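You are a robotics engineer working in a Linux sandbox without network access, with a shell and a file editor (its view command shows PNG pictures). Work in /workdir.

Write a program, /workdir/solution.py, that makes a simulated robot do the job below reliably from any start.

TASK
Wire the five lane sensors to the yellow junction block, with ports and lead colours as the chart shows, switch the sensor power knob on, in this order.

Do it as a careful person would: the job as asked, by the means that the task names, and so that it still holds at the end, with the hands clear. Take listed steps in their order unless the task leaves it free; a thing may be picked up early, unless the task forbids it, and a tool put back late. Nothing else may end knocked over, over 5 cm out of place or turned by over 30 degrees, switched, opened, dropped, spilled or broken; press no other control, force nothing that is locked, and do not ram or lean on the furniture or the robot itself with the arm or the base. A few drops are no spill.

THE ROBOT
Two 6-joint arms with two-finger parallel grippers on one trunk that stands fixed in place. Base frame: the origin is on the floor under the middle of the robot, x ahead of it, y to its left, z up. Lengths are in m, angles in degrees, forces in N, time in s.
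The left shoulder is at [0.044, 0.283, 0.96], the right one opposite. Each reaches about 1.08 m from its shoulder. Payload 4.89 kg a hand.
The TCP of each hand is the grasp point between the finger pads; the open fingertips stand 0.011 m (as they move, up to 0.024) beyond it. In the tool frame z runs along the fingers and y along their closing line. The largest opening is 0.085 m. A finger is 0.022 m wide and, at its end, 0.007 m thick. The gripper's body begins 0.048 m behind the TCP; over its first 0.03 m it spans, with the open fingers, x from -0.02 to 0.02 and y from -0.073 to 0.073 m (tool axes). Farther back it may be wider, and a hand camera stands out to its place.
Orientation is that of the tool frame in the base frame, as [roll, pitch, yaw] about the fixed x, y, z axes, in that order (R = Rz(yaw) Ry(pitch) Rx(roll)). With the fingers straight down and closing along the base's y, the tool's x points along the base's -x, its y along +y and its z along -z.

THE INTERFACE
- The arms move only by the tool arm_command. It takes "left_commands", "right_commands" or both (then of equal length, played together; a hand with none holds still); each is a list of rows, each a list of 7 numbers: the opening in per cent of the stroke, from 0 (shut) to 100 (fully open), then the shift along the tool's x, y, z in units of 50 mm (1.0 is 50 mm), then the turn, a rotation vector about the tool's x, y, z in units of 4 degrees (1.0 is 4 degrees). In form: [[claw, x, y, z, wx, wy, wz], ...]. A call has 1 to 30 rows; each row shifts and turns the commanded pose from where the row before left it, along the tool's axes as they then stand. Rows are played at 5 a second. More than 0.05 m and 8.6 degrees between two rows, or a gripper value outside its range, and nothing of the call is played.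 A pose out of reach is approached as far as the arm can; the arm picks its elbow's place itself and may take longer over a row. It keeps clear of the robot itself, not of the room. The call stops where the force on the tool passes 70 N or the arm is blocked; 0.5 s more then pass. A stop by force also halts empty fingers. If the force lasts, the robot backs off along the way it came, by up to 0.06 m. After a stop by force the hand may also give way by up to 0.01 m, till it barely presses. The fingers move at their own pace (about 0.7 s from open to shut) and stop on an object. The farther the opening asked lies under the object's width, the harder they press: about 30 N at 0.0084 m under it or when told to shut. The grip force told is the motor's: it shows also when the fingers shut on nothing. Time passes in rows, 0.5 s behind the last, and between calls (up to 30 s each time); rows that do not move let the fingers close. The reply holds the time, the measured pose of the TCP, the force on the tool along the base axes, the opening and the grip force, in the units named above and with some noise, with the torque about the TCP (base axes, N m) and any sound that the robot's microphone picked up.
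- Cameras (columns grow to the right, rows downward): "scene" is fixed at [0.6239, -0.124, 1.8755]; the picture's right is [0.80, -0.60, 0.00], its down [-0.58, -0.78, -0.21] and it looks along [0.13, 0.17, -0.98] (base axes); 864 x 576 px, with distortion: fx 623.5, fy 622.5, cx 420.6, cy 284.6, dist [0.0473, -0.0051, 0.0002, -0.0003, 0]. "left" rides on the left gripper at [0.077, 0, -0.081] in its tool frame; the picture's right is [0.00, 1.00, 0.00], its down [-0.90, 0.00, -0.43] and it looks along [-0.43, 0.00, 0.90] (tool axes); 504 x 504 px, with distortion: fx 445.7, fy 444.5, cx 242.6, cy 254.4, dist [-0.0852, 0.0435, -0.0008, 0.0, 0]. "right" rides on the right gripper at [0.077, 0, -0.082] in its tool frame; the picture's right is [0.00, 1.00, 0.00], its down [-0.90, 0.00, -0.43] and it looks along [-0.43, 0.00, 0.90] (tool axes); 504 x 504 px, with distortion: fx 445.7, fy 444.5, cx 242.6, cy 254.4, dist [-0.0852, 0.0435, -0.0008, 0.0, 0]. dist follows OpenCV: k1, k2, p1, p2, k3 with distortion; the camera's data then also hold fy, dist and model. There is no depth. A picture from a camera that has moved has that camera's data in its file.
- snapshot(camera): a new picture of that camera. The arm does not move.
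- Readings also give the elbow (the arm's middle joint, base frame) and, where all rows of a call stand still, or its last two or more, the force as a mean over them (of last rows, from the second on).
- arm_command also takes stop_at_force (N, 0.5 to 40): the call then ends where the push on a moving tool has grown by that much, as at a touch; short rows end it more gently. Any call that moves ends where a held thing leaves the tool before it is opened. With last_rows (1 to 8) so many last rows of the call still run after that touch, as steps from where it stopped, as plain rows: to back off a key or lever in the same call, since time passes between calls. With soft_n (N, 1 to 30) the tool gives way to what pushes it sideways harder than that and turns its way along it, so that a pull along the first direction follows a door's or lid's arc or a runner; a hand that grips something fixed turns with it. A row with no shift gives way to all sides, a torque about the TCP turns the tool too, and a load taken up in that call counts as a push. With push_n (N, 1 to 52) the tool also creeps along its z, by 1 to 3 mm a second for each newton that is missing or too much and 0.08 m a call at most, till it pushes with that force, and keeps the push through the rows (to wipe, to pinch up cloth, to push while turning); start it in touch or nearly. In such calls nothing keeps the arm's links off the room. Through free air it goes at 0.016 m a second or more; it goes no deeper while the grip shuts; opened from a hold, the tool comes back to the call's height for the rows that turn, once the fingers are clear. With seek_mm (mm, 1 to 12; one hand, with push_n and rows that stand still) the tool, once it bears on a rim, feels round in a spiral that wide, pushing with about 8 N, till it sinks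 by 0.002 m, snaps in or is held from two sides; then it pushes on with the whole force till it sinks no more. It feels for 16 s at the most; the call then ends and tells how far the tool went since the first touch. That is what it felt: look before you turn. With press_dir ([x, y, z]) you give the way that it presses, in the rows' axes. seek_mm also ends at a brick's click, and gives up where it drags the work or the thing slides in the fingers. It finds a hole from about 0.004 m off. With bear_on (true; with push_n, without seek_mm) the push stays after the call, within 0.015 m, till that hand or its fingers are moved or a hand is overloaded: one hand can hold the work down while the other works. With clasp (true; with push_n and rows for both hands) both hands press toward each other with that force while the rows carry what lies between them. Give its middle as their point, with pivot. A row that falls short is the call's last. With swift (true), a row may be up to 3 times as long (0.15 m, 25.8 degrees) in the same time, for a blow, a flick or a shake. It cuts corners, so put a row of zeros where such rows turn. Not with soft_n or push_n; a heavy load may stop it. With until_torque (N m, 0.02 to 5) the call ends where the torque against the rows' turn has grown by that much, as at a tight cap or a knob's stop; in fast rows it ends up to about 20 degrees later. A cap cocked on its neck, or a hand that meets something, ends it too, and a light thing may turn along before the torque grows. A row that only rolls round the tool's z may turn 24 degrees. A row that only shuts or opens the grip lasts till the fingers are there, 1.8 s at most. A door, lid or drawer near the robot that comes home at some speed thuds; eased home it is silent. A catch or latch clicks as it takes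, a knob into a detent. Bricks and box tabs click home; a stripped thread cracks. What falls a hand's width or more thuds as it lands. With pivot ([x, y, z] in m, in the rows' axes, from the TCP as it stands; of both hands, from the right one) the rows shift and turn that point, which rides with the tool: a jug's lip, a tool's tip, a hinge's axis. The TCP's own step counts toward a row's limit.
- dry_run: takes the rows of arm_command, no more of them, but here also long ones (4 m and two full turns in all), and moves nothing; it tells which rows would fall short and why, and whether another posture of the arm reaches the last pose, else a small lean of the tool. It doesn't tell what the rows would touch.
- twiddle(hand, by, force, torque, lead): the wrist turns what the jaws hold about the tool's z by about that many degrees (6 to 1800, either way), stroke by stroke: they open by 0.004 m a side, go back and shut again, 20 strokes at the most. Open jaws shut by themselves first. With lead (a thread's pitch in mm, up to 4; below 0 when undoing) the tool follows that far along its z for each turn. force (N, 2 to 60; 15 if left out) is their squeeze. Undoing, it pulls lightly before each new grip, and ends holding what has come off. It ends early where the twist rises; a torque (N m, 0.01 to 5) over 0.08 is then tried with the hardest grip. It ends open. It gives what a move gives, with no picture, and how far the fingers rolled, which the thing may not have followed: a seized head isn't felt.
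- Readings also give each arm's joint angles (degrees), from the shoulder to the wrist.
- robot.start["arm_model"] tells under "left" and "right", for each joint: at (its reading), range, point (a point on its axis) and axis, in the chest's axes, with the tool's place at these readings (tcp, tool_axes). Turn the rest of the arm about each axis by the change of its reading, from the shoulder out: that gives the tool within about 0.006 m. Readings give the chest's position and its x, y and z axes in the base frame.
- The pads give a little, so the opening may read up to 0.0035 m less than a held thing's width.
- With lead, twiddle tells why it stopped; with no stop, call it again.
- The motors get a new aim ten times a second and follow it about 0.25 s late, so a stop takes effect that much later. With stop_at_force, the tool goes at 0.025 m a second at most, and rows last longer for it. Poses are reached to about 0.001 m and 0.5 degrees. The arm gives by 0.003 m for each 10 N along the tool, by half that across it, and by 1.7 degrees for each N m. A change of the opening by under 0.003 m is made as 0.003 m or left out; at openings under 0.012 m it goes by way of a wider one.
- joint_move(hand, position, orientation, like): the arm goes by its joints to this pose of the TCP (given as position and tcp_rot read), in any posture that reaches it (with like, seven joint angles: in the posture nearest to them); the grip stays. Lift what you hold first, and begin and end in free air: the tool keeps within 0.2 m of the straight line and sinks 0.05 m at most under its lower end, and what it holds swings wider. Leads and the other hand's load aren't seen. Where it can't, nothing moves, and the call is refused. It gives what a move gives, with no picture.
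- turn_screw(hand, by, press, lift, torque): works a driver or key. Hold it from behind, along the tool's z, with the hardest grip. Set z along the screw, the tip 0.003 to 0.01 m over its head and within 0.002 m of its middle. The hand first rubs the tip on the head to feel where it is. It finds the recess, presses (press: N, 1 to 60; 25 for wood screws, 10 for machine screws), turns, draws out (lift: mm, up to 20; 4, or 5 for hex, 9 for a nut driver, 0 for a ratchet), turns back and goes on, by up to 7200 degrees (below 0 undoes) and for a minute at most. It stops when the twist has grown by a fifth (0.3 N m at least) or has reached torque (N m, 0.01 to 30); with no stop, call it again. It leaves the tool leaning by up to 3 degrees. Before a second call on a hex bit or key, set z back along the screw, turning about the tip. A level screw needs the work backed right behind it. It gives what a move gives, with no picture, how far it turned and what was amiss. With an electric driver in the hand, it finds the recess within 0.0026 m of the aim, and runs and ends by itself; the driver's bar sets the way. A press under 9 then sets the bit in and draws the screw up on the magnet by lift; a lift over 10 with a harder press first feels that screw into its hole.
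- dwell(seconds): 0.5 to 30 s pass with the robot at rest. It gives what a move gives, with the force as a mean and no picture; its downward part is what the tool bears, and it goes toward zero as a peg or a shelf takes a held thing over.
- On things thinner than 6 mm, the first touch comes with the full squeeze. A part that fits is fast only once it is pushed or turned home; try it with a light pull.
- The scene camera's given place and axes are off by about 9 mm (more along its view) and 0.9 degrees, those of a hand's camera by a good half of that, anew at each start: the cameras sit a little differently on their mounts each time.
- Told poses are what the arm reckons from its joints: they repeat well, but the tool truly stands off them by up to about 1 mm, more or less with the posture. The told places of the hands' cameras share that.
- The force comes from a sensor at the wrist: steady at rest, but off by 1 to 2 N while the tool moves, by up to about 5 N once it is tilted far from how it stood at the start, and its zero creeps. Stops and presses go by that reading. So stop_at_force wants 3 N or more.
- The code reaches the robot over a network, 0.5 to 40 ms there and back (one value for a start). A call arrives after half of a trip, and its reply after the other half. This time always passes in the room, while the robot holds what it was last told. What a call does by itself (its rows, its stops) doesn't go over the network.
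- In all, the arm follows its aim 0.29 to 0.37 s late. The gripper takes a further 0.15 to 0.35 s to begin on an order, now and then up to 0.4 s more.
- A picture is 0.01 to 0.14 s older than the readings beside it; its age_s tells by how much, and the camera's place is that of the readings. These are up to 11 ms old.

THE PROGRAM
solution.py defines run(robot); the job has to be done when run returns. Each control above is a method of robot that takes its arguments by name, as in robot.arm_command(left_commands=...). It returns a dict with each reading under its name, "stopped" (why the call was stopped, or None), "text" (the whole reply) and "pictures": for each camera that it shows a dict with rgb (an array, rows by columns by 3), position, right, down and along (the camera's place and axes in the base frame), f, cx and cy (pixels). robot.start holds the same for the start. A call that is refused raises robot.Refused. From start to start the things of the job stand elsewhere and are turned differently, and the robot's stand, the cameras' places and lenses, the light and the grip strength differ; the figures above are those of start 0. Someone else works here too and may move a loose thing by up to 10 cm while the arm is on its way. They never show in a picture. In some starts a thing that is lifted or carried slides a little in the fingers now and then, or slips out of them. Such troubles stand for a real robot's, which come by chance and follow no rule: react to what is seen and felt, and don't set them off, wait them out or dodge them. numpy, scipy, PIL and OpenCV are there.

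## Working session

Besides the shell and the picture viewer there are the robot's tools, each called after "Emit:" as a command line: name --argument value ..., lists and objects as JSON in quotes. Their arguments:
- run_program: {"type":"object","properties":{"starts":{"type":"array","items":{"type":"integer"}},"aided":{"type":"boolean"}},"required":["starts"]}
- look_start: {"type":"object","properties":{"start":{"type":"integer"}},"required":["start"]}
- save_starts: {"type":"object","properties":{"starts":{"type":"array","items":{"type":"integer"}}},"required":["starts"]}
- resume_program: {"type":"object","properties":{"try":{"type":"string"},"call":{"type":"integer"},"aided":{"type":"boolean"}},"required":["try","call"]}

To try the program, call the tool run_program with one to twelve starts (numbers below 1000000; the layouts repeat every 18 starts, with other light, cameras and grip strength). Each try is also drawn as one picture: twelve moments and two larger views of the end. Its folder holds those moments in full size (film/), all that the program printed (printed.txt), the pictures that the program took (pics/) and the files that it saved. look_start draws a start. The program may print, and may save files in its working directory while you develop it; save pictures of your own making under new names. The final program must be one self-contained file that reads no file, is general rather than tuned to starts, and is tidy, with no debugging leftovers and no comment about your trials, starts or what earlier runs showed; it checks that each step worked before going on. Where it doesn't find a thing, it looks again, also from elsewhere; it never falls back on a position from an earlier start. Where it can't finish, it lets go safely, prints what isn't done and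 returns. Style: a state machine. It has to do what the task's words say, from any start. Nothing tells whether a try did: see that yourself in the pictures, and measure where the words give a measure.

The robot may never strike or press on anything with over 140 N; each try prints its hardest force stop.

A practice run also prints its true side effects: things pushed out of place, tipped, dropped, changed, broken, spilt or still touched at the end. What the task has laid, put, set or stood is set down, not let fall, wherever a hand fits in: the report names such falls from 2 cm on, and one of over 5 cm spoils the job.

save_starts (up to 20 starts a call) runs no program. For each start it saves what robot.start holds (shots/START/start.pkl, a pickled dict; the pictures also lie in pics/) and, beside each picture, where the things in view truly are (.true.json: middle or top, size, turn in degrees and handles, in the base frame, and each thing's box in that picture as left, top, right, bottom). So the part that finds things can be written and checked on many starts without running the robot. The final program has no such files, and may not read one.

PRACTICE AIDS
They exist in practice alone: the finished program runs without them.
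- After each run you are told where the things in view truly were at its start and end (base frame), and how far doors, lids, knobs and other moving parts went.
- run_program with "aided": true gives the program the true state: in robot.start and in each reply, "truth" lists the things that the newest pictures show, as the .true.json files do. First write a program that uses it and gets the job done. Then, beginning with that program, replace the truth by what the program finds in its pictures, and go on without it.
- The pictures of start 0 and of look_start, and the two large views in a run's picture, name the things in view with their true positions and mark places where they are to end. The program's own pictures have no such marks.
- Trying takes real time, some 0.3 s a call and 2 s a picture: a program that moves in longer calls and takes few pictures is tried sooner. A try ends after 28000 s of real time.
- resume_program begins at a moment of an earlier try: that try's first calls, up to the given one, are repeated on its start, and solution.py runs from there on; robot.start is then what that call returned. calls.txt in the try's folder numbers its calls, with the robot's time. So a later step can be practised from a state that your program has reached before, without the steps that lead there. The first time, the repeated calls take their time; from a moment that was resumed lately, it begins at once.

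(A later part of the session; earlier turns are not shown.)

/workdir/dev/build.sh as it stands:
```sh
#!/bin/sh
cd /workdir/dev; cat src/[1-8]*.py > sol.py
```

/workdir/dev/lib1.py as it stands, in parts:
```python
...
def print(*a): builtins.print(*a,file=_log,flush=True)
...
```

```bash
cd /workdir; cat dev/src/20_view.py; cat dev/t1.py
```

```text
# ---------------------------------------------------------------------------------- pictures

class View:
    """A picture with its camera. mount corrects the told place: a turn and a shift, in its own axes."""

    def __init__(self, picture, mount=np.zeros(6)):
        told = Rotation.from_matrix(np.column_stack([picture[key] for key in ("right", "down", "along")]))
        self.picture = picture
        self.rgb = picture["rgb"]
        self.axes = (told * Rotation.from_rotvec(mount[:3])).as_matrix()
        self.origin = np.asarray(picture["position"]) + told.apply(mount[3:])
        self.focal = np.array([picture["f"], picture.get("fy", picture["f"])])
        self.centre = np.array([picture["cx"], picture["cy"]])
        self.dist = np.asarray(picture.get("dist", np.zeros(5)), float)

    def depth(self, points):
        return (points - self.origin) @ self.axes[:, 2]

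    def project(self, points):
        local = (points - self.origin) @ self.axes
        depth = np.maximum(local[..., 2], 1e-3)
        x, y = local[..., 0] / depth, local[..., 1] / depth
        k1, k2, p1, p2, k3 = self.dist
        r2 = np.minimum(x * x + y * y, 1.5)
        radial = 1.0 + r2 * (k1 + r2 * (k2 + r2 * k3))
        u = x * radial + 2 * p1 * x * y + p2 * (r2 + 2 * x * x)
        v = y * radial + 2 * p2 * x * y + p1 * (r2 + 2 * y * y)
        return np.stack([u, v], -1) * self.focal + self.centre

    def rays(self, pixels):
        matrix = np.array([[self.focal[0], 0, self.centre[0]], [0, self.focal[1], self.centre[1]], [0, 0, 1]])
        flat = cv2.undistortPoints(np.asarray(pixels, float).reshape(-1, 1, 2), matrix, self.dist)[:, 0]
        return np.column_stack([flat, np.ones(len(flat))]) @ self.axes.T

    def on_plane(self, pixels, point, normal):
        rays = self.rays(pixels)
        return self.origin + rays * (((point - self.origin) @ normal) / (rays @ normal))[:, None]

    def sample(self, image, points):
        return sample(image, self.project(points))

    def paint(self, mask, points, value):
        """Fill the outline that the points have in this picture."""
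        pixels = np.clip(self.project(points), -4000, 4000)
        cv2.fillConvexPoly(mask, cv2.convexHull(np.round(pixels).astype(np.int32)), value)


def sample(image, pixels):
    """The image's values at pixels (..., 2); zero outside it."""
    flat = np.clip(pixels.reshape(-1, 2), -9999, 9999).astype(np.float32)
    padded = np.pad(flat, ((0, -len(flat) % 512), (0, 0))).reshape(-1, 512, 2)
    values = cv2.remap(image, padded, None, cv2.INTER_LINEAR, borderMode=cv2.BORDER_CONSTANT)
    return values.reshape(-1, *image.shape[2:])[:len(flat)].reshape(pixels.shape[:-1] + image.shape[2:])


def blur(image, sigma):
    return cv2.GaussianBlur(image.astype(np.float32), (0, 0), sigma)


def ramp(values, low, high):
    return np.clip((values - low) / (high - low), 0.0, 1.0).astype(np.float32)


def disc(radius):
    return cv2.getStructuringElement(cv2.MORPH_ELLIPSE, (2 * radius + 1, 2 * radius + 1))


def peaks(image, radius, least):
    """Rows and columns of the local maxima, the highest first."""
    found = np.argwhere((image >= cv2.dilate(image, disc(radius))) & (image > least))
    return found[np.argsort(-image[found[:, 0], found[:, 1]])]


def white_balanced(rgb, neutral=None):
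    """The picture scaled so that its neutral pixels, by default the pale ones, come out as 1."""
    smooth = blur(rgb, 0.7)
    level = smooth.mean(2)
    pale = (np.ptp(smooth, axis=2) < 0.35 * smooth.max(2))
    if neutral is not None and np.count_nonzero(pale & neutral) > 2000:
        pale &= neutral
    pale &= level >= 0.7 * np.percentile(level[pale], 80)
    return smooth / np.median(smooth[pale], axis=0)


def hue_maps(balanced):
    """For each strong colour, how much each pixel is of it, from 0 to 1."""
    hue = cv2.cvtColor(balanced, cv2.COLOR_RGB2HSV)[..., 0]
    strength = ramp(np.ptp(balanced, axis=2) / (balanced.max(2) + 0.12), 0.15, 0.42)
    off = np.stack([np.abs(wrap(hue - wanted)) for wanted in HUES.values()])
    nearest = off.argmin(0)
    return {colour: strength * (nearest == index) for index, colour in enumerate(HUES)}


def blobs(mask, least_area):
    contours, _ = cv2.findContours(mask.astype(np.uint8), cv2.RETR_EXTERNAL, cv2.CHAIN_APPROX_NONE)
    return sorted((c[:, 0] for c in contours if cv2.contourArea(c) >= least_area), key=cv2.contourArea, reverse=True)


# ---------------------------------------------------------------------------------- the fixtures

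def block_candidates(view):
    """Rough poses of the junction block, from yellow patches that have the outline of its box."""
    yellow = cv2.morphologyEx((hue_maps(white_balanced(view.rgb))["yellow"] > 0.9).astype(np.uint8),
                              cv2.MORPH_OPEN, disc(4))
    directions = heading(np.arange(0.0, 360.0, 15.0))[:, :2]
    found = []
    for outline in blobs(yellow, 1500)[:5]:
        extent = (outline @ directions.T).max(0)

        def block(guess):
            return Fixture(LETTERS, 0.048, BLOCK_BOXES, guess[:3], guess[3] * 100.0)

        def misfit(guess):
            return (view.project(block(guess).corners(BLOCK_BOXES[0])) @ directions.T).max(0) - extent

        size = np.ptp(outline @ directions.T, axis=0).max()
        start = view.origin + view.rays(outline.mean(0))[0] * 2 * BLOCK_BOXES[0][2] * view.focal[0] / size
        fit = least_squares(misfit, [*start, 0.0], x_scale=0.01)
        error = np.sqrt(np.mean(fit.fun ** 2)) / size
        if error < 0.03 and np.linalg.norm(fit.x[:2]) < 1.2 and abs(fit.x[3]) < 0.6:
            found.append((error, block(fit.x)))
    return [fixture for _, fixture in sorted(found, key=lambda item: item[0])]


def find_rings(view, fixture, spare):
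    """The middles of the port rings, as points in the plane of the fixture's face."""
    step = 0.0005
    half = fixture.boxes[0][2] + spare
    across, upwards = np.arange(-half, half, step), np.arange(-spare - 0.016, spare + 0.016, step)
    points = fixture.middle + upwards[:, None, None] * UP + across[None, :, None] * fixture.axes[:, 1]
    face = view.sample(view.rgb[..., 2].astype(np.float32), points)
    inside = view.sample(np.ones(view.rgb.shape[:2], np.float32), points)
    size = 25
    radius = np.hypot(*np.mgrid[-size:size + 1, -size:size + 1]) * step
    ring = blur((radius > RING_RADII[0]) & (radius < RING_RADII[1]), 1.0)
    match = cv2.matchTemplate(face, ring, cv2.TM_CCOEFF_NORMED)
    match *= cv2.erode(inside, disc(size - 2))[size:-size, size:-size] > 0.99
    rings = []
    for row, column in peaks(match, 20, 0.45):
        if 0 < row < match.shape[0] - 1 and 0 < column < match.shape[1] - 1:
            shift = [(a - c) / (2 * (a - 2 * b + c) - 1e-9)
                     for a, b, c in (match[row, column - 1:column + 2], match[row - 1:row + 2, column])]
            rings.append(points[row + size, column + size] + step * (shift[0] * fixture.axes[:, 1] + shift[1] * UP))
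    return np.array(rings).reshape(-1, 3)


def match_rings(view, fixture):
    """The fixture placed by its whole row of rings in one picture, or None."""
    count = len(fixture.names)
    for nearer in (1.0, 0.92, 1.08, 0.85, 1.16):
        guess = replace(fixture, middle=view.origin + (fixture.middle - view.origin) * nearer)
        rings = find_rings(view, guess, 0.07)[:12]
        rings = rings[np.argsort(-rings @ guess.axes[:, 1])]
        for first, last in itertools.combinations(rings, 2):
            row = np.linspace(first, last, count)
            gaps = np.linalg.norm(row[:, None] - rings, axis=2)
            scale = fixture.pitch * (count - 1) / np.linalg.norm(last - first)
            if abs(scale - 1.0) < 0.1 and gaps.min(1).max() < 0.005:
                seen = view.project(rings[gaps.argmin(1)])
                return adjust(guess, [(view.picture, np.arange(count), seen)], None)[0]
    return None


def sight_rings(view, fixture):
    """A picture, the ports whose rings it shows, and their pixels."""
    rings = find_rings(view, fixture, 0.016)
    pairs = {}
    for ring in rings:
        gaps = np.linalg.norm(fixture.ports - ring, axis=1)
        if gaps.min() < 0.014:
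            pairs.setdefault(int(gaps.argmin()), view.project(ring))
    return view.picture, np.array(list(pairs), int), np.array(list(pairs.values())).reshape(-1, 2)


def adjust(fixture, sightings, mount):
    """The fixture and, unless it is None, the camera's mount that best explain the sightings,
    and the typical error that is left, in pixels."""
    spread = np.array([0.01] * 3 + [0.006] * 3)

    def unpack(values):
        return replace(fixture, middle=values[:3], yaw=values[3] * 100.0), np.resize(np.append(values[4:], np.zeros(6)), 6)

    def misfit(values):
        placed, camera = unpack(values)
        errors = [(View(picture, camera).project(placed.ports[ports]) - pixels).ravel()
                  for picture, ports, pixels in sightings]
        return np.concatenate(errors + [0.5 * camera / spread])

    start = [*fixture.middle, fixture.yaw / 100.0, *(() if mount is None else mount)]
    fit = least_squares(misfit, start, x_scale=0.001, loss="soft_l1", f_scale=0.7)
    return *unpack(fit.x), float(np.median(np.abs(fit.fun[:-6])))


from sol import *
import pickle,json
for i in range(38):
    s=pickle.load(open(f'shots/{i}/start.pkl','rb'))
    k=[t for t in json.load(open(f'shots/{i}/pics/000_scene.true.json'))['things'] if 'knob' in t['name']][0]['pivot']
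    c=block_candidates(View(s['pictures']['scene']))
    print(i,[(((f.middle-[0.87,k[1],0.78])*1000).round().astype(int).tolist(),round(f.yaw)) for f in c],end='; ')
print()
ims=[]
for run,ky in (('003_start0',-0.075),('003_start8',-0.175)):
  for hand,f in (('right',Fixture(LETTERS,0.048,BLOCK_BOXES,np.array([0.885,ky+0.02,0.80]),2)),('left',Fixture(DIGITS,0.065,RAIL_BOXES,np.array([0.86,ky+0.33,0.76]),0))):
    P=[pickle.load(open(f'runs/{run}/{hand}{n}.pkl','rb'))['pic'] for n in range(10)]
    g=match_rings(View(P[0]),f)
    if g is None: print('none',run,hand); g=replace(f,middle=np.array([0.87,ky+0.36,0.78]))
    for sel in ((0,2,3,6,8),range(10)):
        S=[sight_rings(View(P[n]),g) for n in sel]
        h,m,e=adjust(g,S,np.zeros(6)); S=[sight_rings(View(P[n],m),h) for n in sel]; h,m,e=adjust(h,S,m)
        print(hand,g.middle.round(4),[len(s[1]) for s in S],(h.middle-[0,ky,0]).round(4),round(h.yaw,2),np.degrees(m[:3]).round(2),(m[3:]*1000).round(1),round(e,2))
    np.save(f'dev/mount_{run}_{hand}.npy',m)
    if run.endswith('8'):
      for n in (0,3,8,9):
        v=View(P[n],m); im=v.rgb[:,:,::-1].copy()
        for b in h.boxes:
            c=v.project(h.corners(b))
            for a in range(8):
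                for bit in (1,2,4):
                    if not a&bit: cv2.line(im,tuple(c[a].round().astype(int)),tuple(c[a|bit].round().astype(int)),(255,0,255),1)
        ims.append(im)
cv2.imwrite('dev/o.png',np.vstack([np.hstack(ims[:4]),np.hstack(ims[4:])]))
```

```bash
cd /workdir; cat dev/lib1.py; cat dev/e4.py
```

```text
import numpy as np, pickle, time, builtins
from scipy.spatial.transform import Rotation as Rot
_log=open('log.txt','w')
def print(*a): builtins.print(*a,file=_log,flush=True)
def rpy(a): return Rot.from_euler('xyz',a,degrees=True).as_matrix()
DOWN=np.diag([-1.,1,-1])
def tool(yaw=0,lean=0,side=0):
    return Rot.from_euler('ZXY',[yaw,side,-lean],degrees=True).as_matrix()@DOWN
def extra(r): return [l for l in r['text'].split('\n') if not l.startswith(('left_','right_','chest','clock','truth','left joints','right joints'))]
class H:
    def __init__(s,robot):
        s.r=robot; s.last=robot.start; s.grip={'left':100,'right':100}; s.st=dict(robot.start)
        s.cmd={h:s.pose(h) for h in s.grip}
    def pose(s,h): return np.array(s.st[h+'_position']),rpy(s.st[h+'_tcp_rot'])
    def upd(s,r):
        s.last=r; s.st.update(r); return r
    def rows(s,h,p,R,step=0.04,ang=7,grip=None):
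        p0,R0=s.cmd[h]
        if grip is not None: s.grip[h]=grip
        rv=Rot.from_matrix(R0.T@R).as_rotvec()
        n=max(1,int(np.ceil(max(np.linalg.norm(p-p0)/step,np.degrees(np.linalg.norm(rv))/ang))))
        out=[];Rc=R0
        for i in range(n):
            d=Rc.T@(p-p0)/n
            out.append([s.grip[h],*(d/0.05),*(np.degrees(rv)/n/4)])
            Rc=Rc@Rot.from_rotvec(rv/n).as_matrix()
        return [[float(v) for v in r] for r in out]
    def rep(s,h,tag,ref=None):
        r=s.last;q,Q=s.pose(h)
        print(f"t={r['clock']} {tag} {((q-(s.cmd[h][0] if ref is None else ref))*1000).round(1)} F {r[h+'_wrist_force']} gap {r[h+'_finger_gap']} gf {r[h+'_grasp_force']}",extra(r))
    def move(s,h,p,R=None,step=0.04,ang=7,grip=None,**kw):
        p=np.array(p,float)
        if R is None: R=s.cmd[h][1]
        rows=s.rows(h,p,R,step,ang,grip)
        s.cmd[h]=(p,R)
        for i in range(0,len(rows),30):
            r=s.upd(s.r.arm_command(**{h+'_commands':rows[i:i+30]},**kw))
            if r['stopped']: s.cmd[h]=s.pose(h); break
        if np.linalg.norm(s.pose(h)[0]-s.cmd[h][0])>0.006: s.rep(h,'SHORT'); s.cmd[h]=s.pose(h)
        return r
    def still(s,h,n,grip=None,**kw):
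        if grip is not None: s.grip[h]=grip
        return s.upd(s.r.arm_command(**{h+'_commands':[[s.grip[h],0,0,0,0,0,0]]*n},**kw))
    def snap(s,c,name):
        r=s.upd(s.r.snapshot(camera=c))
        pickle.dump({'pic':r['pictures'][c],'st':{k:v for k,v in s.st.items() if k not in('pictures','arm_model')}},open(name+'.pkl','wb'))
        return r['pictures'][c]
def tplug(truth,col,side):
    P=sorted([np.array(t['centre']) for t in truth if t['name']==col+' plug'],key=lambda c:-c[1]*side)[0]
    C=np.array([t for t in truth if t['name']==col+' lead'][0]['corners'])
    c=C[np.argmin(np.linalg.norm(C-P,axis=1))]; d=P-c
    return P,d/np.linalg.norm(d)
def wall(h,robot,ky):
    for hand,y,yaw,sg in (('right',ky-0.08,-90,1),('left',ky+0.425,90,-1)):
        for lean,phi in ((0,0),(15,0),(0,10),(0,15),(0,20),(0,25),(0,30),(0,40)):
            R=tool(yaw,lean,-sg*phi)
            if R[0,2]<-1e-6: R=tool(yaw,lean,sg*phi)
            tip=np.array([0.795,y,0.74+0.002+0.0175*np.sin(np.radians(phi))+0.008*np.sin(np.radians(lean))])
            tcp=tip-R[:,2]*0.0245
            h.move(hand,tcp+[0,0,0.03],R,grip=25)
            if lean==0 and phi in (0,20):
                h.move(hand,tcp+[0.01*(phi>0),0,0.003],R);h.move(hand,tcp+[0.01*(phi>0),0,-0.006],R,step=0.001,stop_at_force=4); h.rep(hand,f'table phi {phi} (0=2mm clear)',tcp)
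            h.move(hand,tcp+[0,0,0.004],R)
            h.move(hand,tcp+[0.07,0,0.004],R,step=0.003,stop_at_force=4); h.rep(hand,f'{hand} lean {lean} phi {phi} tip to wall',tcp+[0.075,0,0.004])
            h.move(hand,tcp+[-0.005,0,0.03],R)
        h.move(hand,tcp+[0,0,0.12],R)
        h.move(hand,[0.6,ky+0.15-sg*0.5,0.95],tool(0,0))
    hand='right'
    K=np.array([0.918,ky,0.826])
    R=tool(90,25);h.move(hand,K-R[:,2]*0.0245+[0,0,0.06],R,grip=35);h.snap(hand,'k0')
    h.move(hand,K-R[:,2]*0.0245,R,step=0.005,stop_at_force=5);h.rep(hand,'knob down');h.still(hand,3,0);h.rep(hand,'knob shut');h.snap(hand,'k1')
    for a in list(range(80,-1,-10))+[-3,-6]:
        R=tool(a,25);h.move(hand,K-R[:,2]*0.0245,R,ang=4);h.rep(hand,f"knob {a} {h.last[hand+'_torque']}")
    h.snap(hand,'k2');h.still(hand,3,35);h.move(hand,K-R[:,2]*0.0245+[-0.03,0,0.08],R);h.snap(hand,'k3')
def ins(h,robot,ky,cases):
    for col,hand,y,lean,phi,delta,off,mode in cases:
        side=1 if hand=='left' else -1
        h.snap('scene','tmp'); P,d=tplug(h.last['truth'],col,side); print('==',col,hand,lean,phi,delta,off,mode)
        d[2]=0;yaw=np.degrees(np.arctan2(d[1],d[0]));R=tool(yaw,lean,phi)
        if R[0,2]<tool(yaw,lean,-phi)[0,2]: R=tool(yaw,lean,-phi)
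        G=P-d*0.002; G[2]=0.7475; b=0.0245-delta
        tcp=G-R[:,2]*b
        h.move(hand,tcp+[0,0,0.10],R,grip=26)
        h.move(hand,tcp-R[:,2]*0.02,R)
        h.move(hand,tcp,R,step=0.004,stop_at_force=4); h.rep(hand,'down',tcp)
        h.still(hand,3,0); h.rep(hand,'shut'); h.snap(hand,f'{col}_{hand}_1')
        h.move(hand,tcp+[0,0,0.06]-d*0.02,R)
        R=tool(0,lean); home=np.array([0.87-0.0195,y+off[0],0.78+off[1]])-R[:,2]*b
        h.move(hand,home+[-0.05,0,0.03],R);h.snap(hand,f'{col}_{hand}_2'); h.move(hand,home+[-0.014,0,0],R); h.snap(hand,f'{col}_{hand}_3'); print(tplug(h.last['truth'],col,side))
        pd=[float(v) for v in R.T@[1,0,0]]
        if mode=='seek': h.still(hand,8,push_n=20,seek_mm=5,press_dir=pd)
        elif mode=='push': h.still(hand,10,push_n=20,press_dir=pd)
        elif mode=='soft': h.still(hand,10,push_n=20,soft_n=3,press_dir=pd)
        else: h.move(hand,home+[0.005,0,0],R,step=0.002,stop_at_force=22)
        h.rep(hand,'pushed',home); h.still(hand,2); h.rep(hand,'rest',home); h.snap(hand,f'{col}_{hand}_4'); print(tplug(h.last['truth'],col,side))
        h.cmd[hand]=h.pose(hand)
        if col=='green':
            p,Q=h.pose(hand)
            for s in range(1,9):
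                h.move(hand,p-[0.001*s,0,0],Q); h.rep(hand,f'pull {s}',home)
            h.still(hand,10,push_n=20,press_dir=pd);h.rep(hand,'again',home);h.cmd[hand]=h.pose(hand)
        h.still(hand,3,28);h.rep(hand,'open',home); h.cmd[hand]=h.pose(hand); h.move(hand,h.pose(hand)[0]-R[:,2]*0.05,R); h.snap(hand,f'{col}_{hand}_5');print(tplug(h.last['truth'],col,side))
        h.move(hand,[0.6,ky+0.15+side*0.5,0.95],tool(0,0))
def run(robot):
    h=H(robot)
    ky=[t for t in robot.start['truth'] if 'knob' in t['name']][0]['pivot'][1]
    S=lambda n:ky+0.49-0.065*(n-1); B=lambda c:ky+0.12-0.048*'ABCDEF'.index(c)
    if ky==-0.125: wall(h,robot,ky)
    elif abs(robot.start['left_position'][0]-0.5101)<0.001:
        ins(h,robot,ky,[('green','left',S(5),15,0,0.004,(0.003,0),'seek'),('blue','left',S(4),5,0,0.002,(0,0),'push'),('blue','right',B('F'),0,0,0.002,(0,-0.003),'seek'),('yellow','left',S(2),15,0,0.001,(0.001,0),'soft'),('red','left',S(1),0,20,0.001,(0,0),'move')])
    else:
        ins(h,robot,ky,[('green','right',B('B'),15,0,0.004,(0,0),'push'),('blue','left',S(4),0,15,0.002,(0,0),'seek'),('blue','right',B('F'),0,25,0.0,(0,0),'push'),('yellow','left',S(2),10,0,0.002,(0,0.003),'seek'),('red','right',B('C'),10,10,0.002,(0.002,-0.002),'seek')])
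```

```bash
cd /workdir; cat dev/show.py; cat dev/g1.py | head -60; cat dev/c1.py | head -50; python - <<'E'
import json,pickle
t=json.load(open('shots/0/pics/000_scene.true.json'))
for x in t['things']: print(json.dumps(x)[:420])
s=pickle.load(open('shots/0/start.pkl','rb'))
print(s.keys()); print(json.dumps(s['arm_model']))
E
```

```text
import sys,pickle,cv2,numpy as np,os
# show.py out cols scale files...
out,cols,sc=sys.argv[1],int(sys.argv[2]),float(sys.argv[3])
ims=[]
for f in sys.argv[4:]:
    im=pickle.load(open(f,'rb'))['pic']['rgb'][:,:,::-1].copy() if f.endswith('pkl') else cv2.imread(f)
    im=cv2.resize(im,None,fx=sc,fy=sc,interpolation=cv2.INTER_CUBIC if sc>1 else cv2.INTER_AREA)
    cv2.putText(im,os.path.basename(f)[:-4],(5,18),0,0.6,(255,0,255),2)
    ims.append(im)
H=max(i.shape[0] for i in ims);W=max(i.shape[1] for i in ims)
ims=[cv2.copyMakeBorder(i,0,H-i.shape[0],0,W-i.shape[1],0) for i in ims]
while len(ims)%cols: ims.append(np.zeros_like(ims[0]))
cv2.imwrite(out,np.vstack([np.hstack(ims[k:k+cols]) for k in range(0,len(ims),cols)]))
import pickle,cv2,numpy as np
ims=[]
for i in (0,8,16,21,25,30,33,36):
    s=pickle.load(open(f'shots/{i}/start.pkl','rb'))
    for c in ('left',):
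        rgb=s['pictures'][c]['rgb'].astype(np.float32)
        L=np.log(cv2.GaussianBlur(rgb,(0,0),1.0)+4)
        bl=L[...,2]-L[...,1]*0.5-L[...,0]*0.5
        bg=cv2.medianBlur(np.clip(bl*250+128,0,255).astype(np.uint8),31).astype(np.float32)
        v=np.clip((bl*250+128-bg)/250/0.1*128+100,0,255)
        ims.append(np.vstack([rgb[130:400,:,::-1],np.repeat(v[130:400,:,None],3,2)]))
cv2.imwrite('dev/o.png',np.vstack([np.hstack(ims[:4]),np.hstack(ims[4:])]))
import pickle,cv2,numpy as np
def L(n): return pickle.load(open(f'runs/002_start0/{n}.pkl','rb'))['pic']['rgb'][:,:,::-1]
z=lambda im,s:cv2.resize(im,None,fx=s,fy=s,interpolation=cv2.INTER_CUBIC)
a=z(L('c')[280:370,225:325],5); b=z(L('i')[275:365,260:360],5); c=z(L('e')[95:185,80:290],5)
d=z(L('j')[285:375,240:380],5)
top=np.hstack([a,b,d]); bot=np.hstack([c,z(L('e')[330:420,0:130],5)])
cv2.imwrite('dev/o.png',np.vstack([top,bot]))
{"name": "yellow lead", "centre": [0.608, 0.093, 0.743], "corners": [[0.599, 0.41, 0.747], [0.599, 0.41, 0.747], [0.617, -0.223, 0.747], [0.617, -0.223, 0.747]], "top_z": 0.747, "box": [241, 190, 453, 465]}
{"name": "yellow plug", "centre": [0.598, 0.436, 0.747], "size": [0.015, 0.015, 0.055], "yaw": 7.0, "tilt": 90, "foot_top_z": [0.74, 0.755], "box": [224, 168, 244, 191]}
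{"name": "yellow plug", "centre": [0.618, -0.249, 0.747], "size": [0.015, 0.015, 0.055], "yaw": 6.0, "tilt": 90, "foot_top_z": [0.74, 0.755], "box": [451, 463, 473, 493]}
{"name": "red lead", "centre": [0.66, 0.127, 0.743], "corners": [[0.65, 0.456, 0.747], [0.65, 0.456, 0.747], [0.671, -0.202, 0.747], [0.671, -0.202, 0.747]], "top_z": 0.747, "box": [251, 156, 470, 436]}
{"name": "red plug", "centre": [0.649, 0.481, 0.747], "size": [0.015, 0.015, 0.055], "yaw": 5.0, "tilt": 90, "foot_top_z": [0.74, 0.755], "box": [234, 134, 254, 158]}
{"name": "red plug", "centre": [0.671, -0.227, 0.747], "size": [0.015, 0.015, 0.055], "yaw": 4.0, "tilt": 90, "foot_top_z": [0.74, 0.755], "box": [468, 435, 491, 462]}
{"name": "blue lead", "centre": [0.704, 0.1, 0.743], "corners": [[0.705, 0.417, 0.747], [0.705, 0.417, 0.747], [0.705, -0.217, 0.747], [0.705, -0.217, 0.747]], "top_z": 0.747, "box": [287, 156, 492, 431]}
{"name": "blue plug", "centre": [0.705, 0.442, 0.747], "size": [0.015, 0.015, 0.055], "yaw": 10.0, "tilt": 90, "foot_top_z": [0.74, 0.755], "box": [270, 134, 290, 157]}
{"name": "blue plug", "centre": [0.705, -0.242, 0.747], "size": [0.015, 0.015, 0.055], "yaw": 3.0, "tilt": 90, "foot_top_z": [0.74, 0.755], "box": [490, 430, 512, 458]}
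{"name": "green lead", "centre": [0.743, 0.027, 0.743], "corners": [[0.746, 0.356, 0.747], [0.746, 0.356, 0.747], [0.742, -0.302, 0.747], [0.742, -0.302, 0.747]], "top_z": 0.747, "box": [323, 169, 539, 459]}
{"name": "green plug", "centre": [0.746, 0.381, 0.747], "size": [0.015, 0.015, 0.055], "yaw": 172.0, "tilt": 90, "foot_top_z": [0.74, 0.755], "box": [306, 146, 326, 170]}
{"name": "green plug", "centre": [0.742, -0.328, 0.747], "size": [0.015, 0.015, 0.055], "yaw": 168.0, "tilt": 90, "foot_top_z": [0.74, 0.755], "box": [537, 458, 560, 487]}
{"name": "grey lead", "centre": [0.833, 0.141, 0.743], "corners": [[0.823, 0.458, 0.747], [0.823, 0.458, 0.747], [0.845, -0.176, 0.747], [0.845, -0.176, 0.747]], "top_z": 0.747, "box": [326, 106, 539, 364]}
{"name": "grey plug", "centre": [0.822, 0.483, 0.747], "size": [0.015, 0.015, 0.055], "yaw": 176.0, "tilt": 90, "foot_top_z": [0.74, 0.755], "box": [308, 85, 328, 108]}
{"name": "grey plug", "centre": [0.845, -0.201, 0.747], "size": [0.015, 0.015, 0.055], "yaw": 179.0, "tilt": 90, "foot_top_z": [0.74, 0.755], "box": [537, 362, 560, 389]}
{"name": "sensor power knob", "centre": [0.918, -0.075, 0.829], "handles": [[0.918, -0.075, 0.834]], "moves": "turns", "axis": [0.0, 0.0, -1.0], "pivot": [0.918, -0.075, 0.817], "now": 0.0, "shut_open": [0.0, 90.0], "box": [534, 274, 556, 298]}
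dict_keys(['stopped', 'text', 'clock', 'left_position', 'left_tcp_rot', 'left_wrist_force', 'left_torque', 'left_finger_gap', 'left_grasp_force', 'left_joint angles', 'left_elbow', 'right_position', 'right_tcp_rot', 'right_wrist_force', 'right_torque', 'right_finger_gap', 'right_grasp_force', 'right_joint angles', 'right_elbow', 'chest position', 'chest axes', 'pictures', 'arm_model'])
{"left": {"at": [6.73, -2.71, 0.0, 85.83, 83.17, 89.99, 6.75], "range": [[-170.0, 170.0], [-95.0, 112.0], [0.0, 0.0], [2.0, 164.0], [-66.0, 273.0], [-170.0, 170.0], [-175.0, 175.0]], "point": [[0.06, 0.42, 0.0], [0.0438, 0.283, 0.0], [0.0438, 0.283, 0.0], [0.0392, 0.4154, 0.4245], [0.4257, 0.3698, 0.4715], [0.4108, 0.2436, 0.4715], [0.5102, 0.2319, 0.3716]], "axis": [[0.0, 0.0, -1.0], [0.1173, 0.9931, 0.0], [0.0, 0.0, 0.0], [0.1173, 0.9931, 0.0], [-0.1173, -0.9931, 0.0], [0.9931, -0.1173, 0.0008], [-0.0008, 0.0003, 1.0]], "slides": [false, false, false, false, false, false, false], "tcp": [0.5104, 0.2318, 0.2295], "tool_axes": [[-1.0, -0.0002, -0.0008], [-0.0002, 1.0, -0.0003], [0.0008, -0.0003, -1.0]]}, "right": {"at": [14.09, 4.65, 0.0, 80.87, 85.48, 90.03, 14.13], "range": [[-170.0, 170.0], [-95.0, 112.0], [0.0, 0.0], [2.0, 164.0], [-66.0, 273.0], [-170.0, 170.0], [-175.0, 175.0]], "point": [[0.06, -0.42, 0.0], [0.0264, -0.2862, 0.0], [0.0264, -0.2862, 0.0], [0.0917, -0.4048, 0.4236], [0.4708, -0.3097, 0.4542], [0.4399, -0.1865, 0.4542], [0.5368, -0.1622, 0.3541]], "axis": [[0.0, 0.0, 1.0], [-0.2435, 0.9699, 0.0], [0.0, 0.0, 0.0], [-0.2435, 0.9699, 0.0], [0.2435, -0.9699, 0.0], [-0.9699, -0.2435, 0.0007], [-0.0006, -0.0006, -1.0]], "slides": [false, false, false, false, false, false, false], "tcp": [0.5367, -0.1623, 0.2121], "tool_axes": [[-1.0, 0.0006, 0.0006], [0.0006, 1.0, -0.0006],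 [-0.0006, -0.0006, -1.0]]}}
```

```bash
cd /workdir; python - <<'E'
import cv2,pickle,numpy as np
ims=[]
for i in (0,6,9):
    s=pickle.load(open(f'shots/{i}/start.pkl','rb'))['pictures']
    sc=cv2.resize(s['scene']['rgb'],(756,504))
    ims.append(np.hstack([sc,s['left']['rgb'],s['right']['rgb']]))
cv2.imwrite('dev/o.png',np.vstack(ims)[:,:,::-1])
E
```

```text
(no output)
```

View /workdir/dev/o.png

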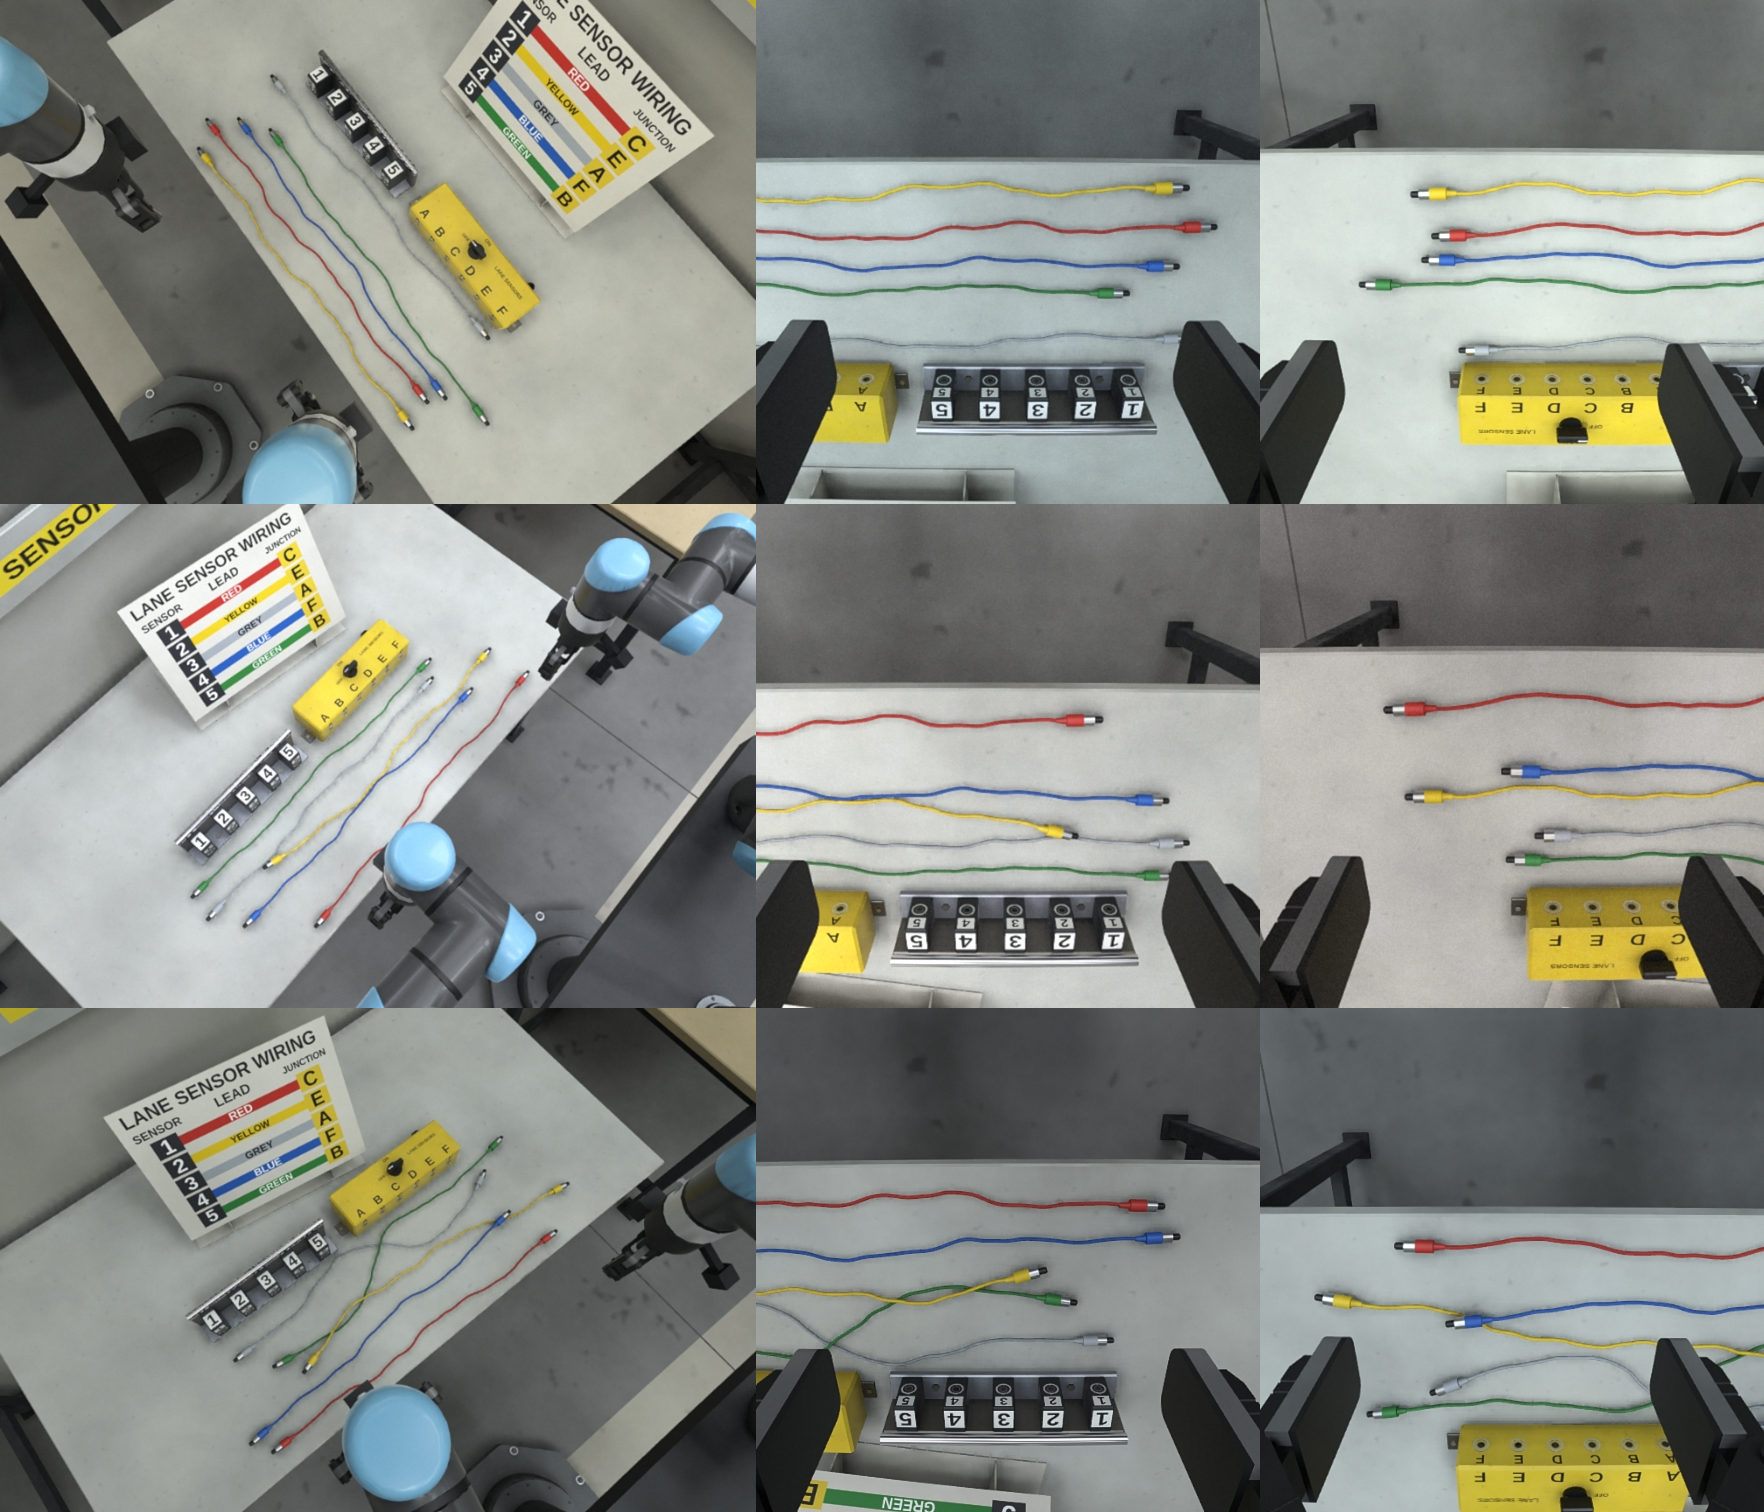

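```bash
cd /workdir; ls runs/004_start0 runs/005_start0 runs/005_start16 | tr '\n' ' '; python dev/show.py dev/o.png 5 0.75 runs/004_start0/{red_left,yellow_right,blue_left}_{0,1,2,3,4}.pkl 2>&1 | tail -1
```

```text
runs/004_start0: blue_left_0.pkl blue_left_1.pkl blue_left_2.pkl blue_left_3.pkl blue_left_4.pkl blue_right_0.pkl blue_right_1.pkl blue_right_2.pkl blue_right_3.pkl blue_right_4.pkl blue_scene.pkl calls.txt film film.png green_left_0.pkl green_left_1.pkl green_left_2.pkl green_left_3.pkl green_left_4.pkl green_right_0.pkl green_right_1.pkl green_right_2.pkl green_right_3.pkl green_right_4.pkl green_scene.pkl log.txt pics printed.txt red_left_0.pkl red_left_1.pkl red_left_2.pkl red_left_3.pkl red_left_4.pkl red_right_0.pkl red_right_1.pkl red_right_2.pkl red_right_3.pkl red_right_4.pkl red_scene.pkl solution.py tmp.pkl yellow_left_0.pkl yellow_left_1.pkl yellow_left_2.pkl yellow_left_3.pkl yellow_left_4.pkl yellow_right_0.pkl yellow_right_1.pkl yellow_right_2.pkl yellow_right_3.pkl yellow_right_4.pkl yellow_scene.pkl  runs/005_start0: blue_left_1.pkl blue_left_2.pkl blue_left_3.pkl blue_left_4.pkl blue_left_5.pkl blue_right_1.pkl blue_right_2.pkl blue_right_3.pkl blue_right_4.pkl blue_right_5.pkl calls.txt film film.png green_left_1.pkl green_left_2.pkl green_left_3.pkl green_left_4.pkl green_left_5.pkl log.txt pics printed.txt red_left_1.pkl red_left_2.pkl red_left_3.pkl red_left_4.pkl red_left_5.pkl solution.py tmp.pkl yellow_left_1.pkl yellow_left_2.pkl yellow_left_3.pkl yellow_left_4.pkl yellow_left_5.pkl  runs/005_start16: blue_left_1.pkl blue_left_2.pkl blue_left_3.pkl blue_left_4.pkl blue_left_5.pkl blue_right_1.pkl blue_right_2.pkl blue_right_3.pkl blue_right_4.pkl blue_right_5.pkl calls.txt film film.png green_right_1.pkl green_right_2.pkl green_right_3.pkl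 green_right_4.pkl green_right_5.pkl log.txt pics printed.txt red_right_1.pkl red_right_2.pkl red_right_3.pkl red_right_4.pkl red_right_5.pkl solution.py tmp.pkl yellow_left_1.pkl yellow_left_2.pkl yellow_left_3.pkl yellow_left_4.pkl yellow_left_5.pkl 
```

View /workdir/dev/o.png

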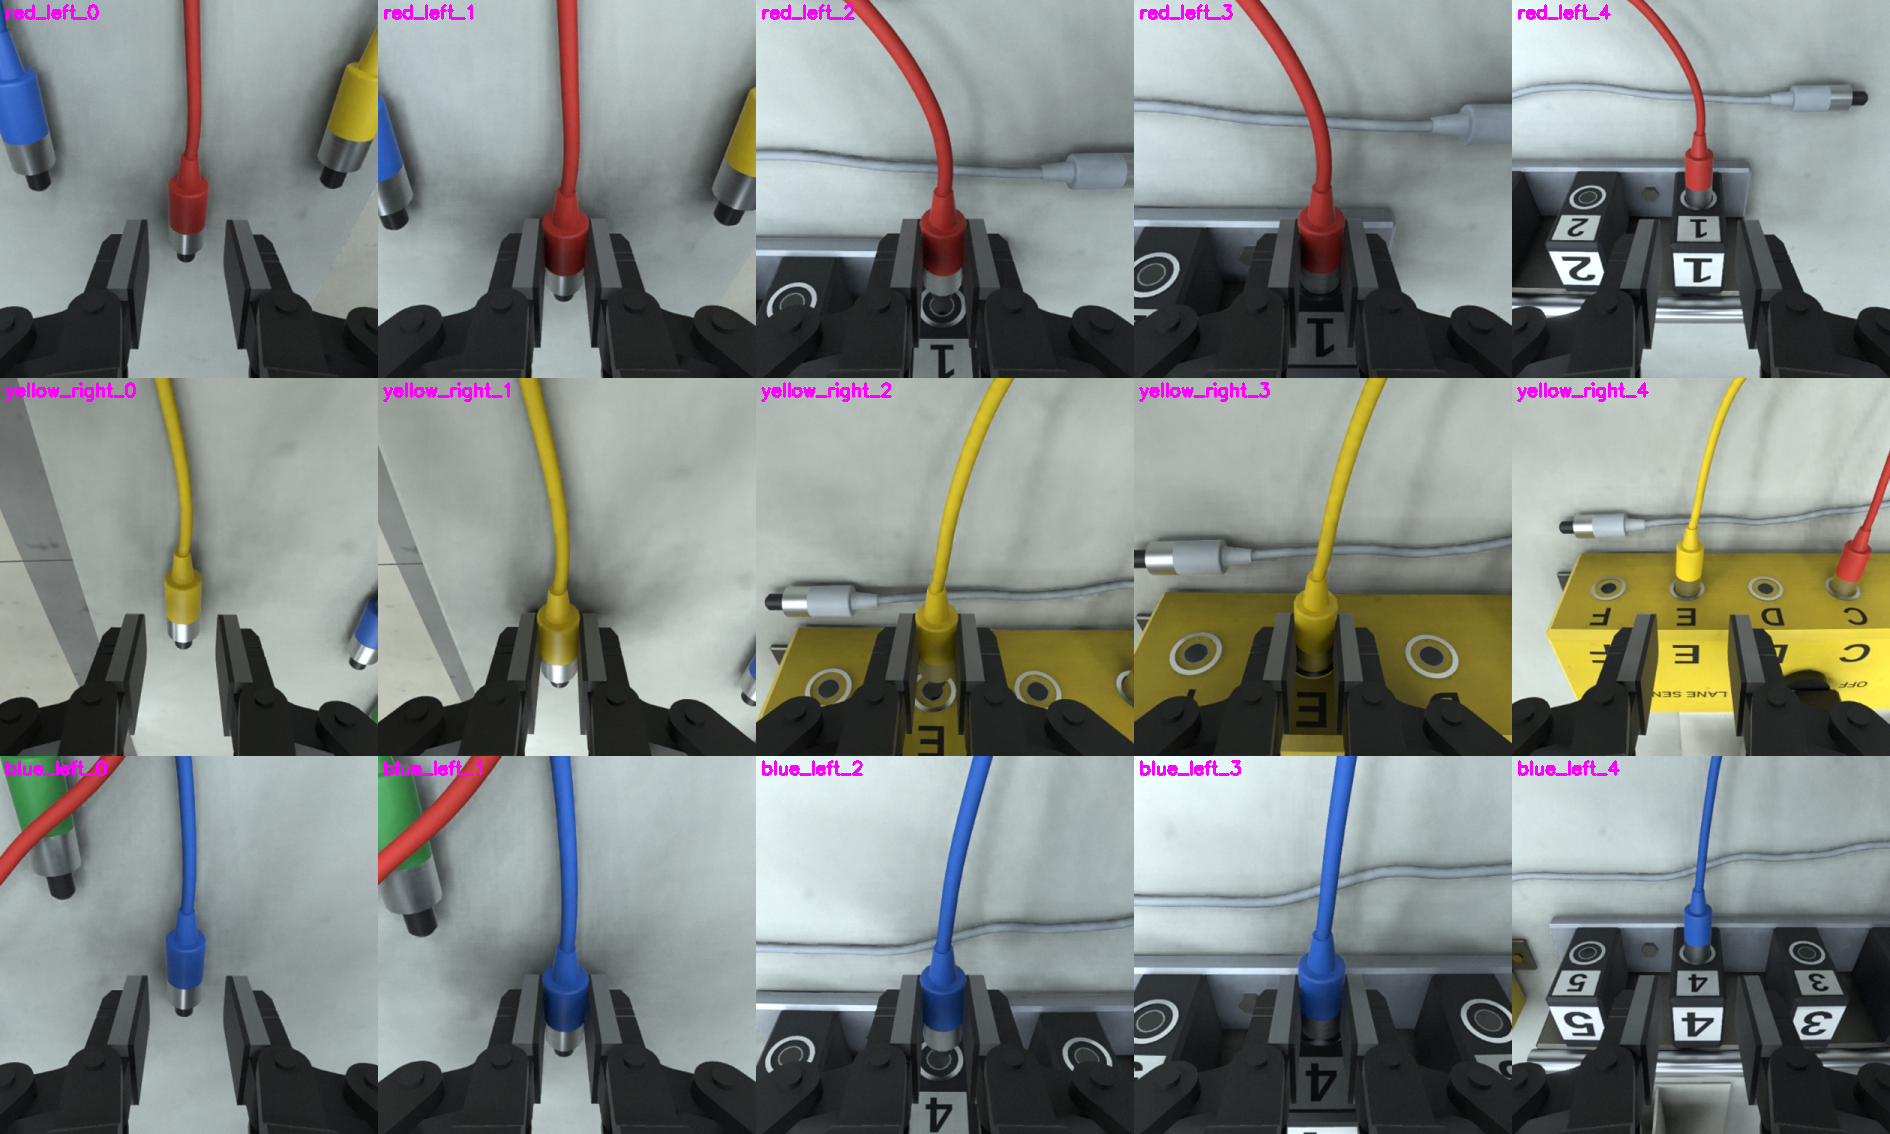

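```bash
cd /workdir; cat > dev/c2.py <<'E'
from sol import *
import pickle
s=pickle.load(open('shots/6/start.pkl','rb'))['pictures']['scene']
k=864/756
src=np.float32([[118,108],[295,-8],[345,113],[192,215]])*k
v=s['rgb']
cv2.imwrite('dev/o2.png',cv2.resize(v[0:270,120:420,::-1],None,fx=4,fy=4,interpolation=cv2.INTER_CUBIC))
ims=[]
for i in range(18,38):
    ims.append(cv2.resize(pickle.load(open(f'shots/{i}/start.pkl','rb'))['pictures']['scene']['rgb'],(432,288),interpolation=cv2.INTER_AREA))
cv2.imwrite('dev/o.png',np.vstack([np.hstack(ims[k:k+4]) for k in range(0,20,4)])[:,:,::-1])
E
sh dev/build.sh; python dev/c2.py
```

```text
(no output)
```

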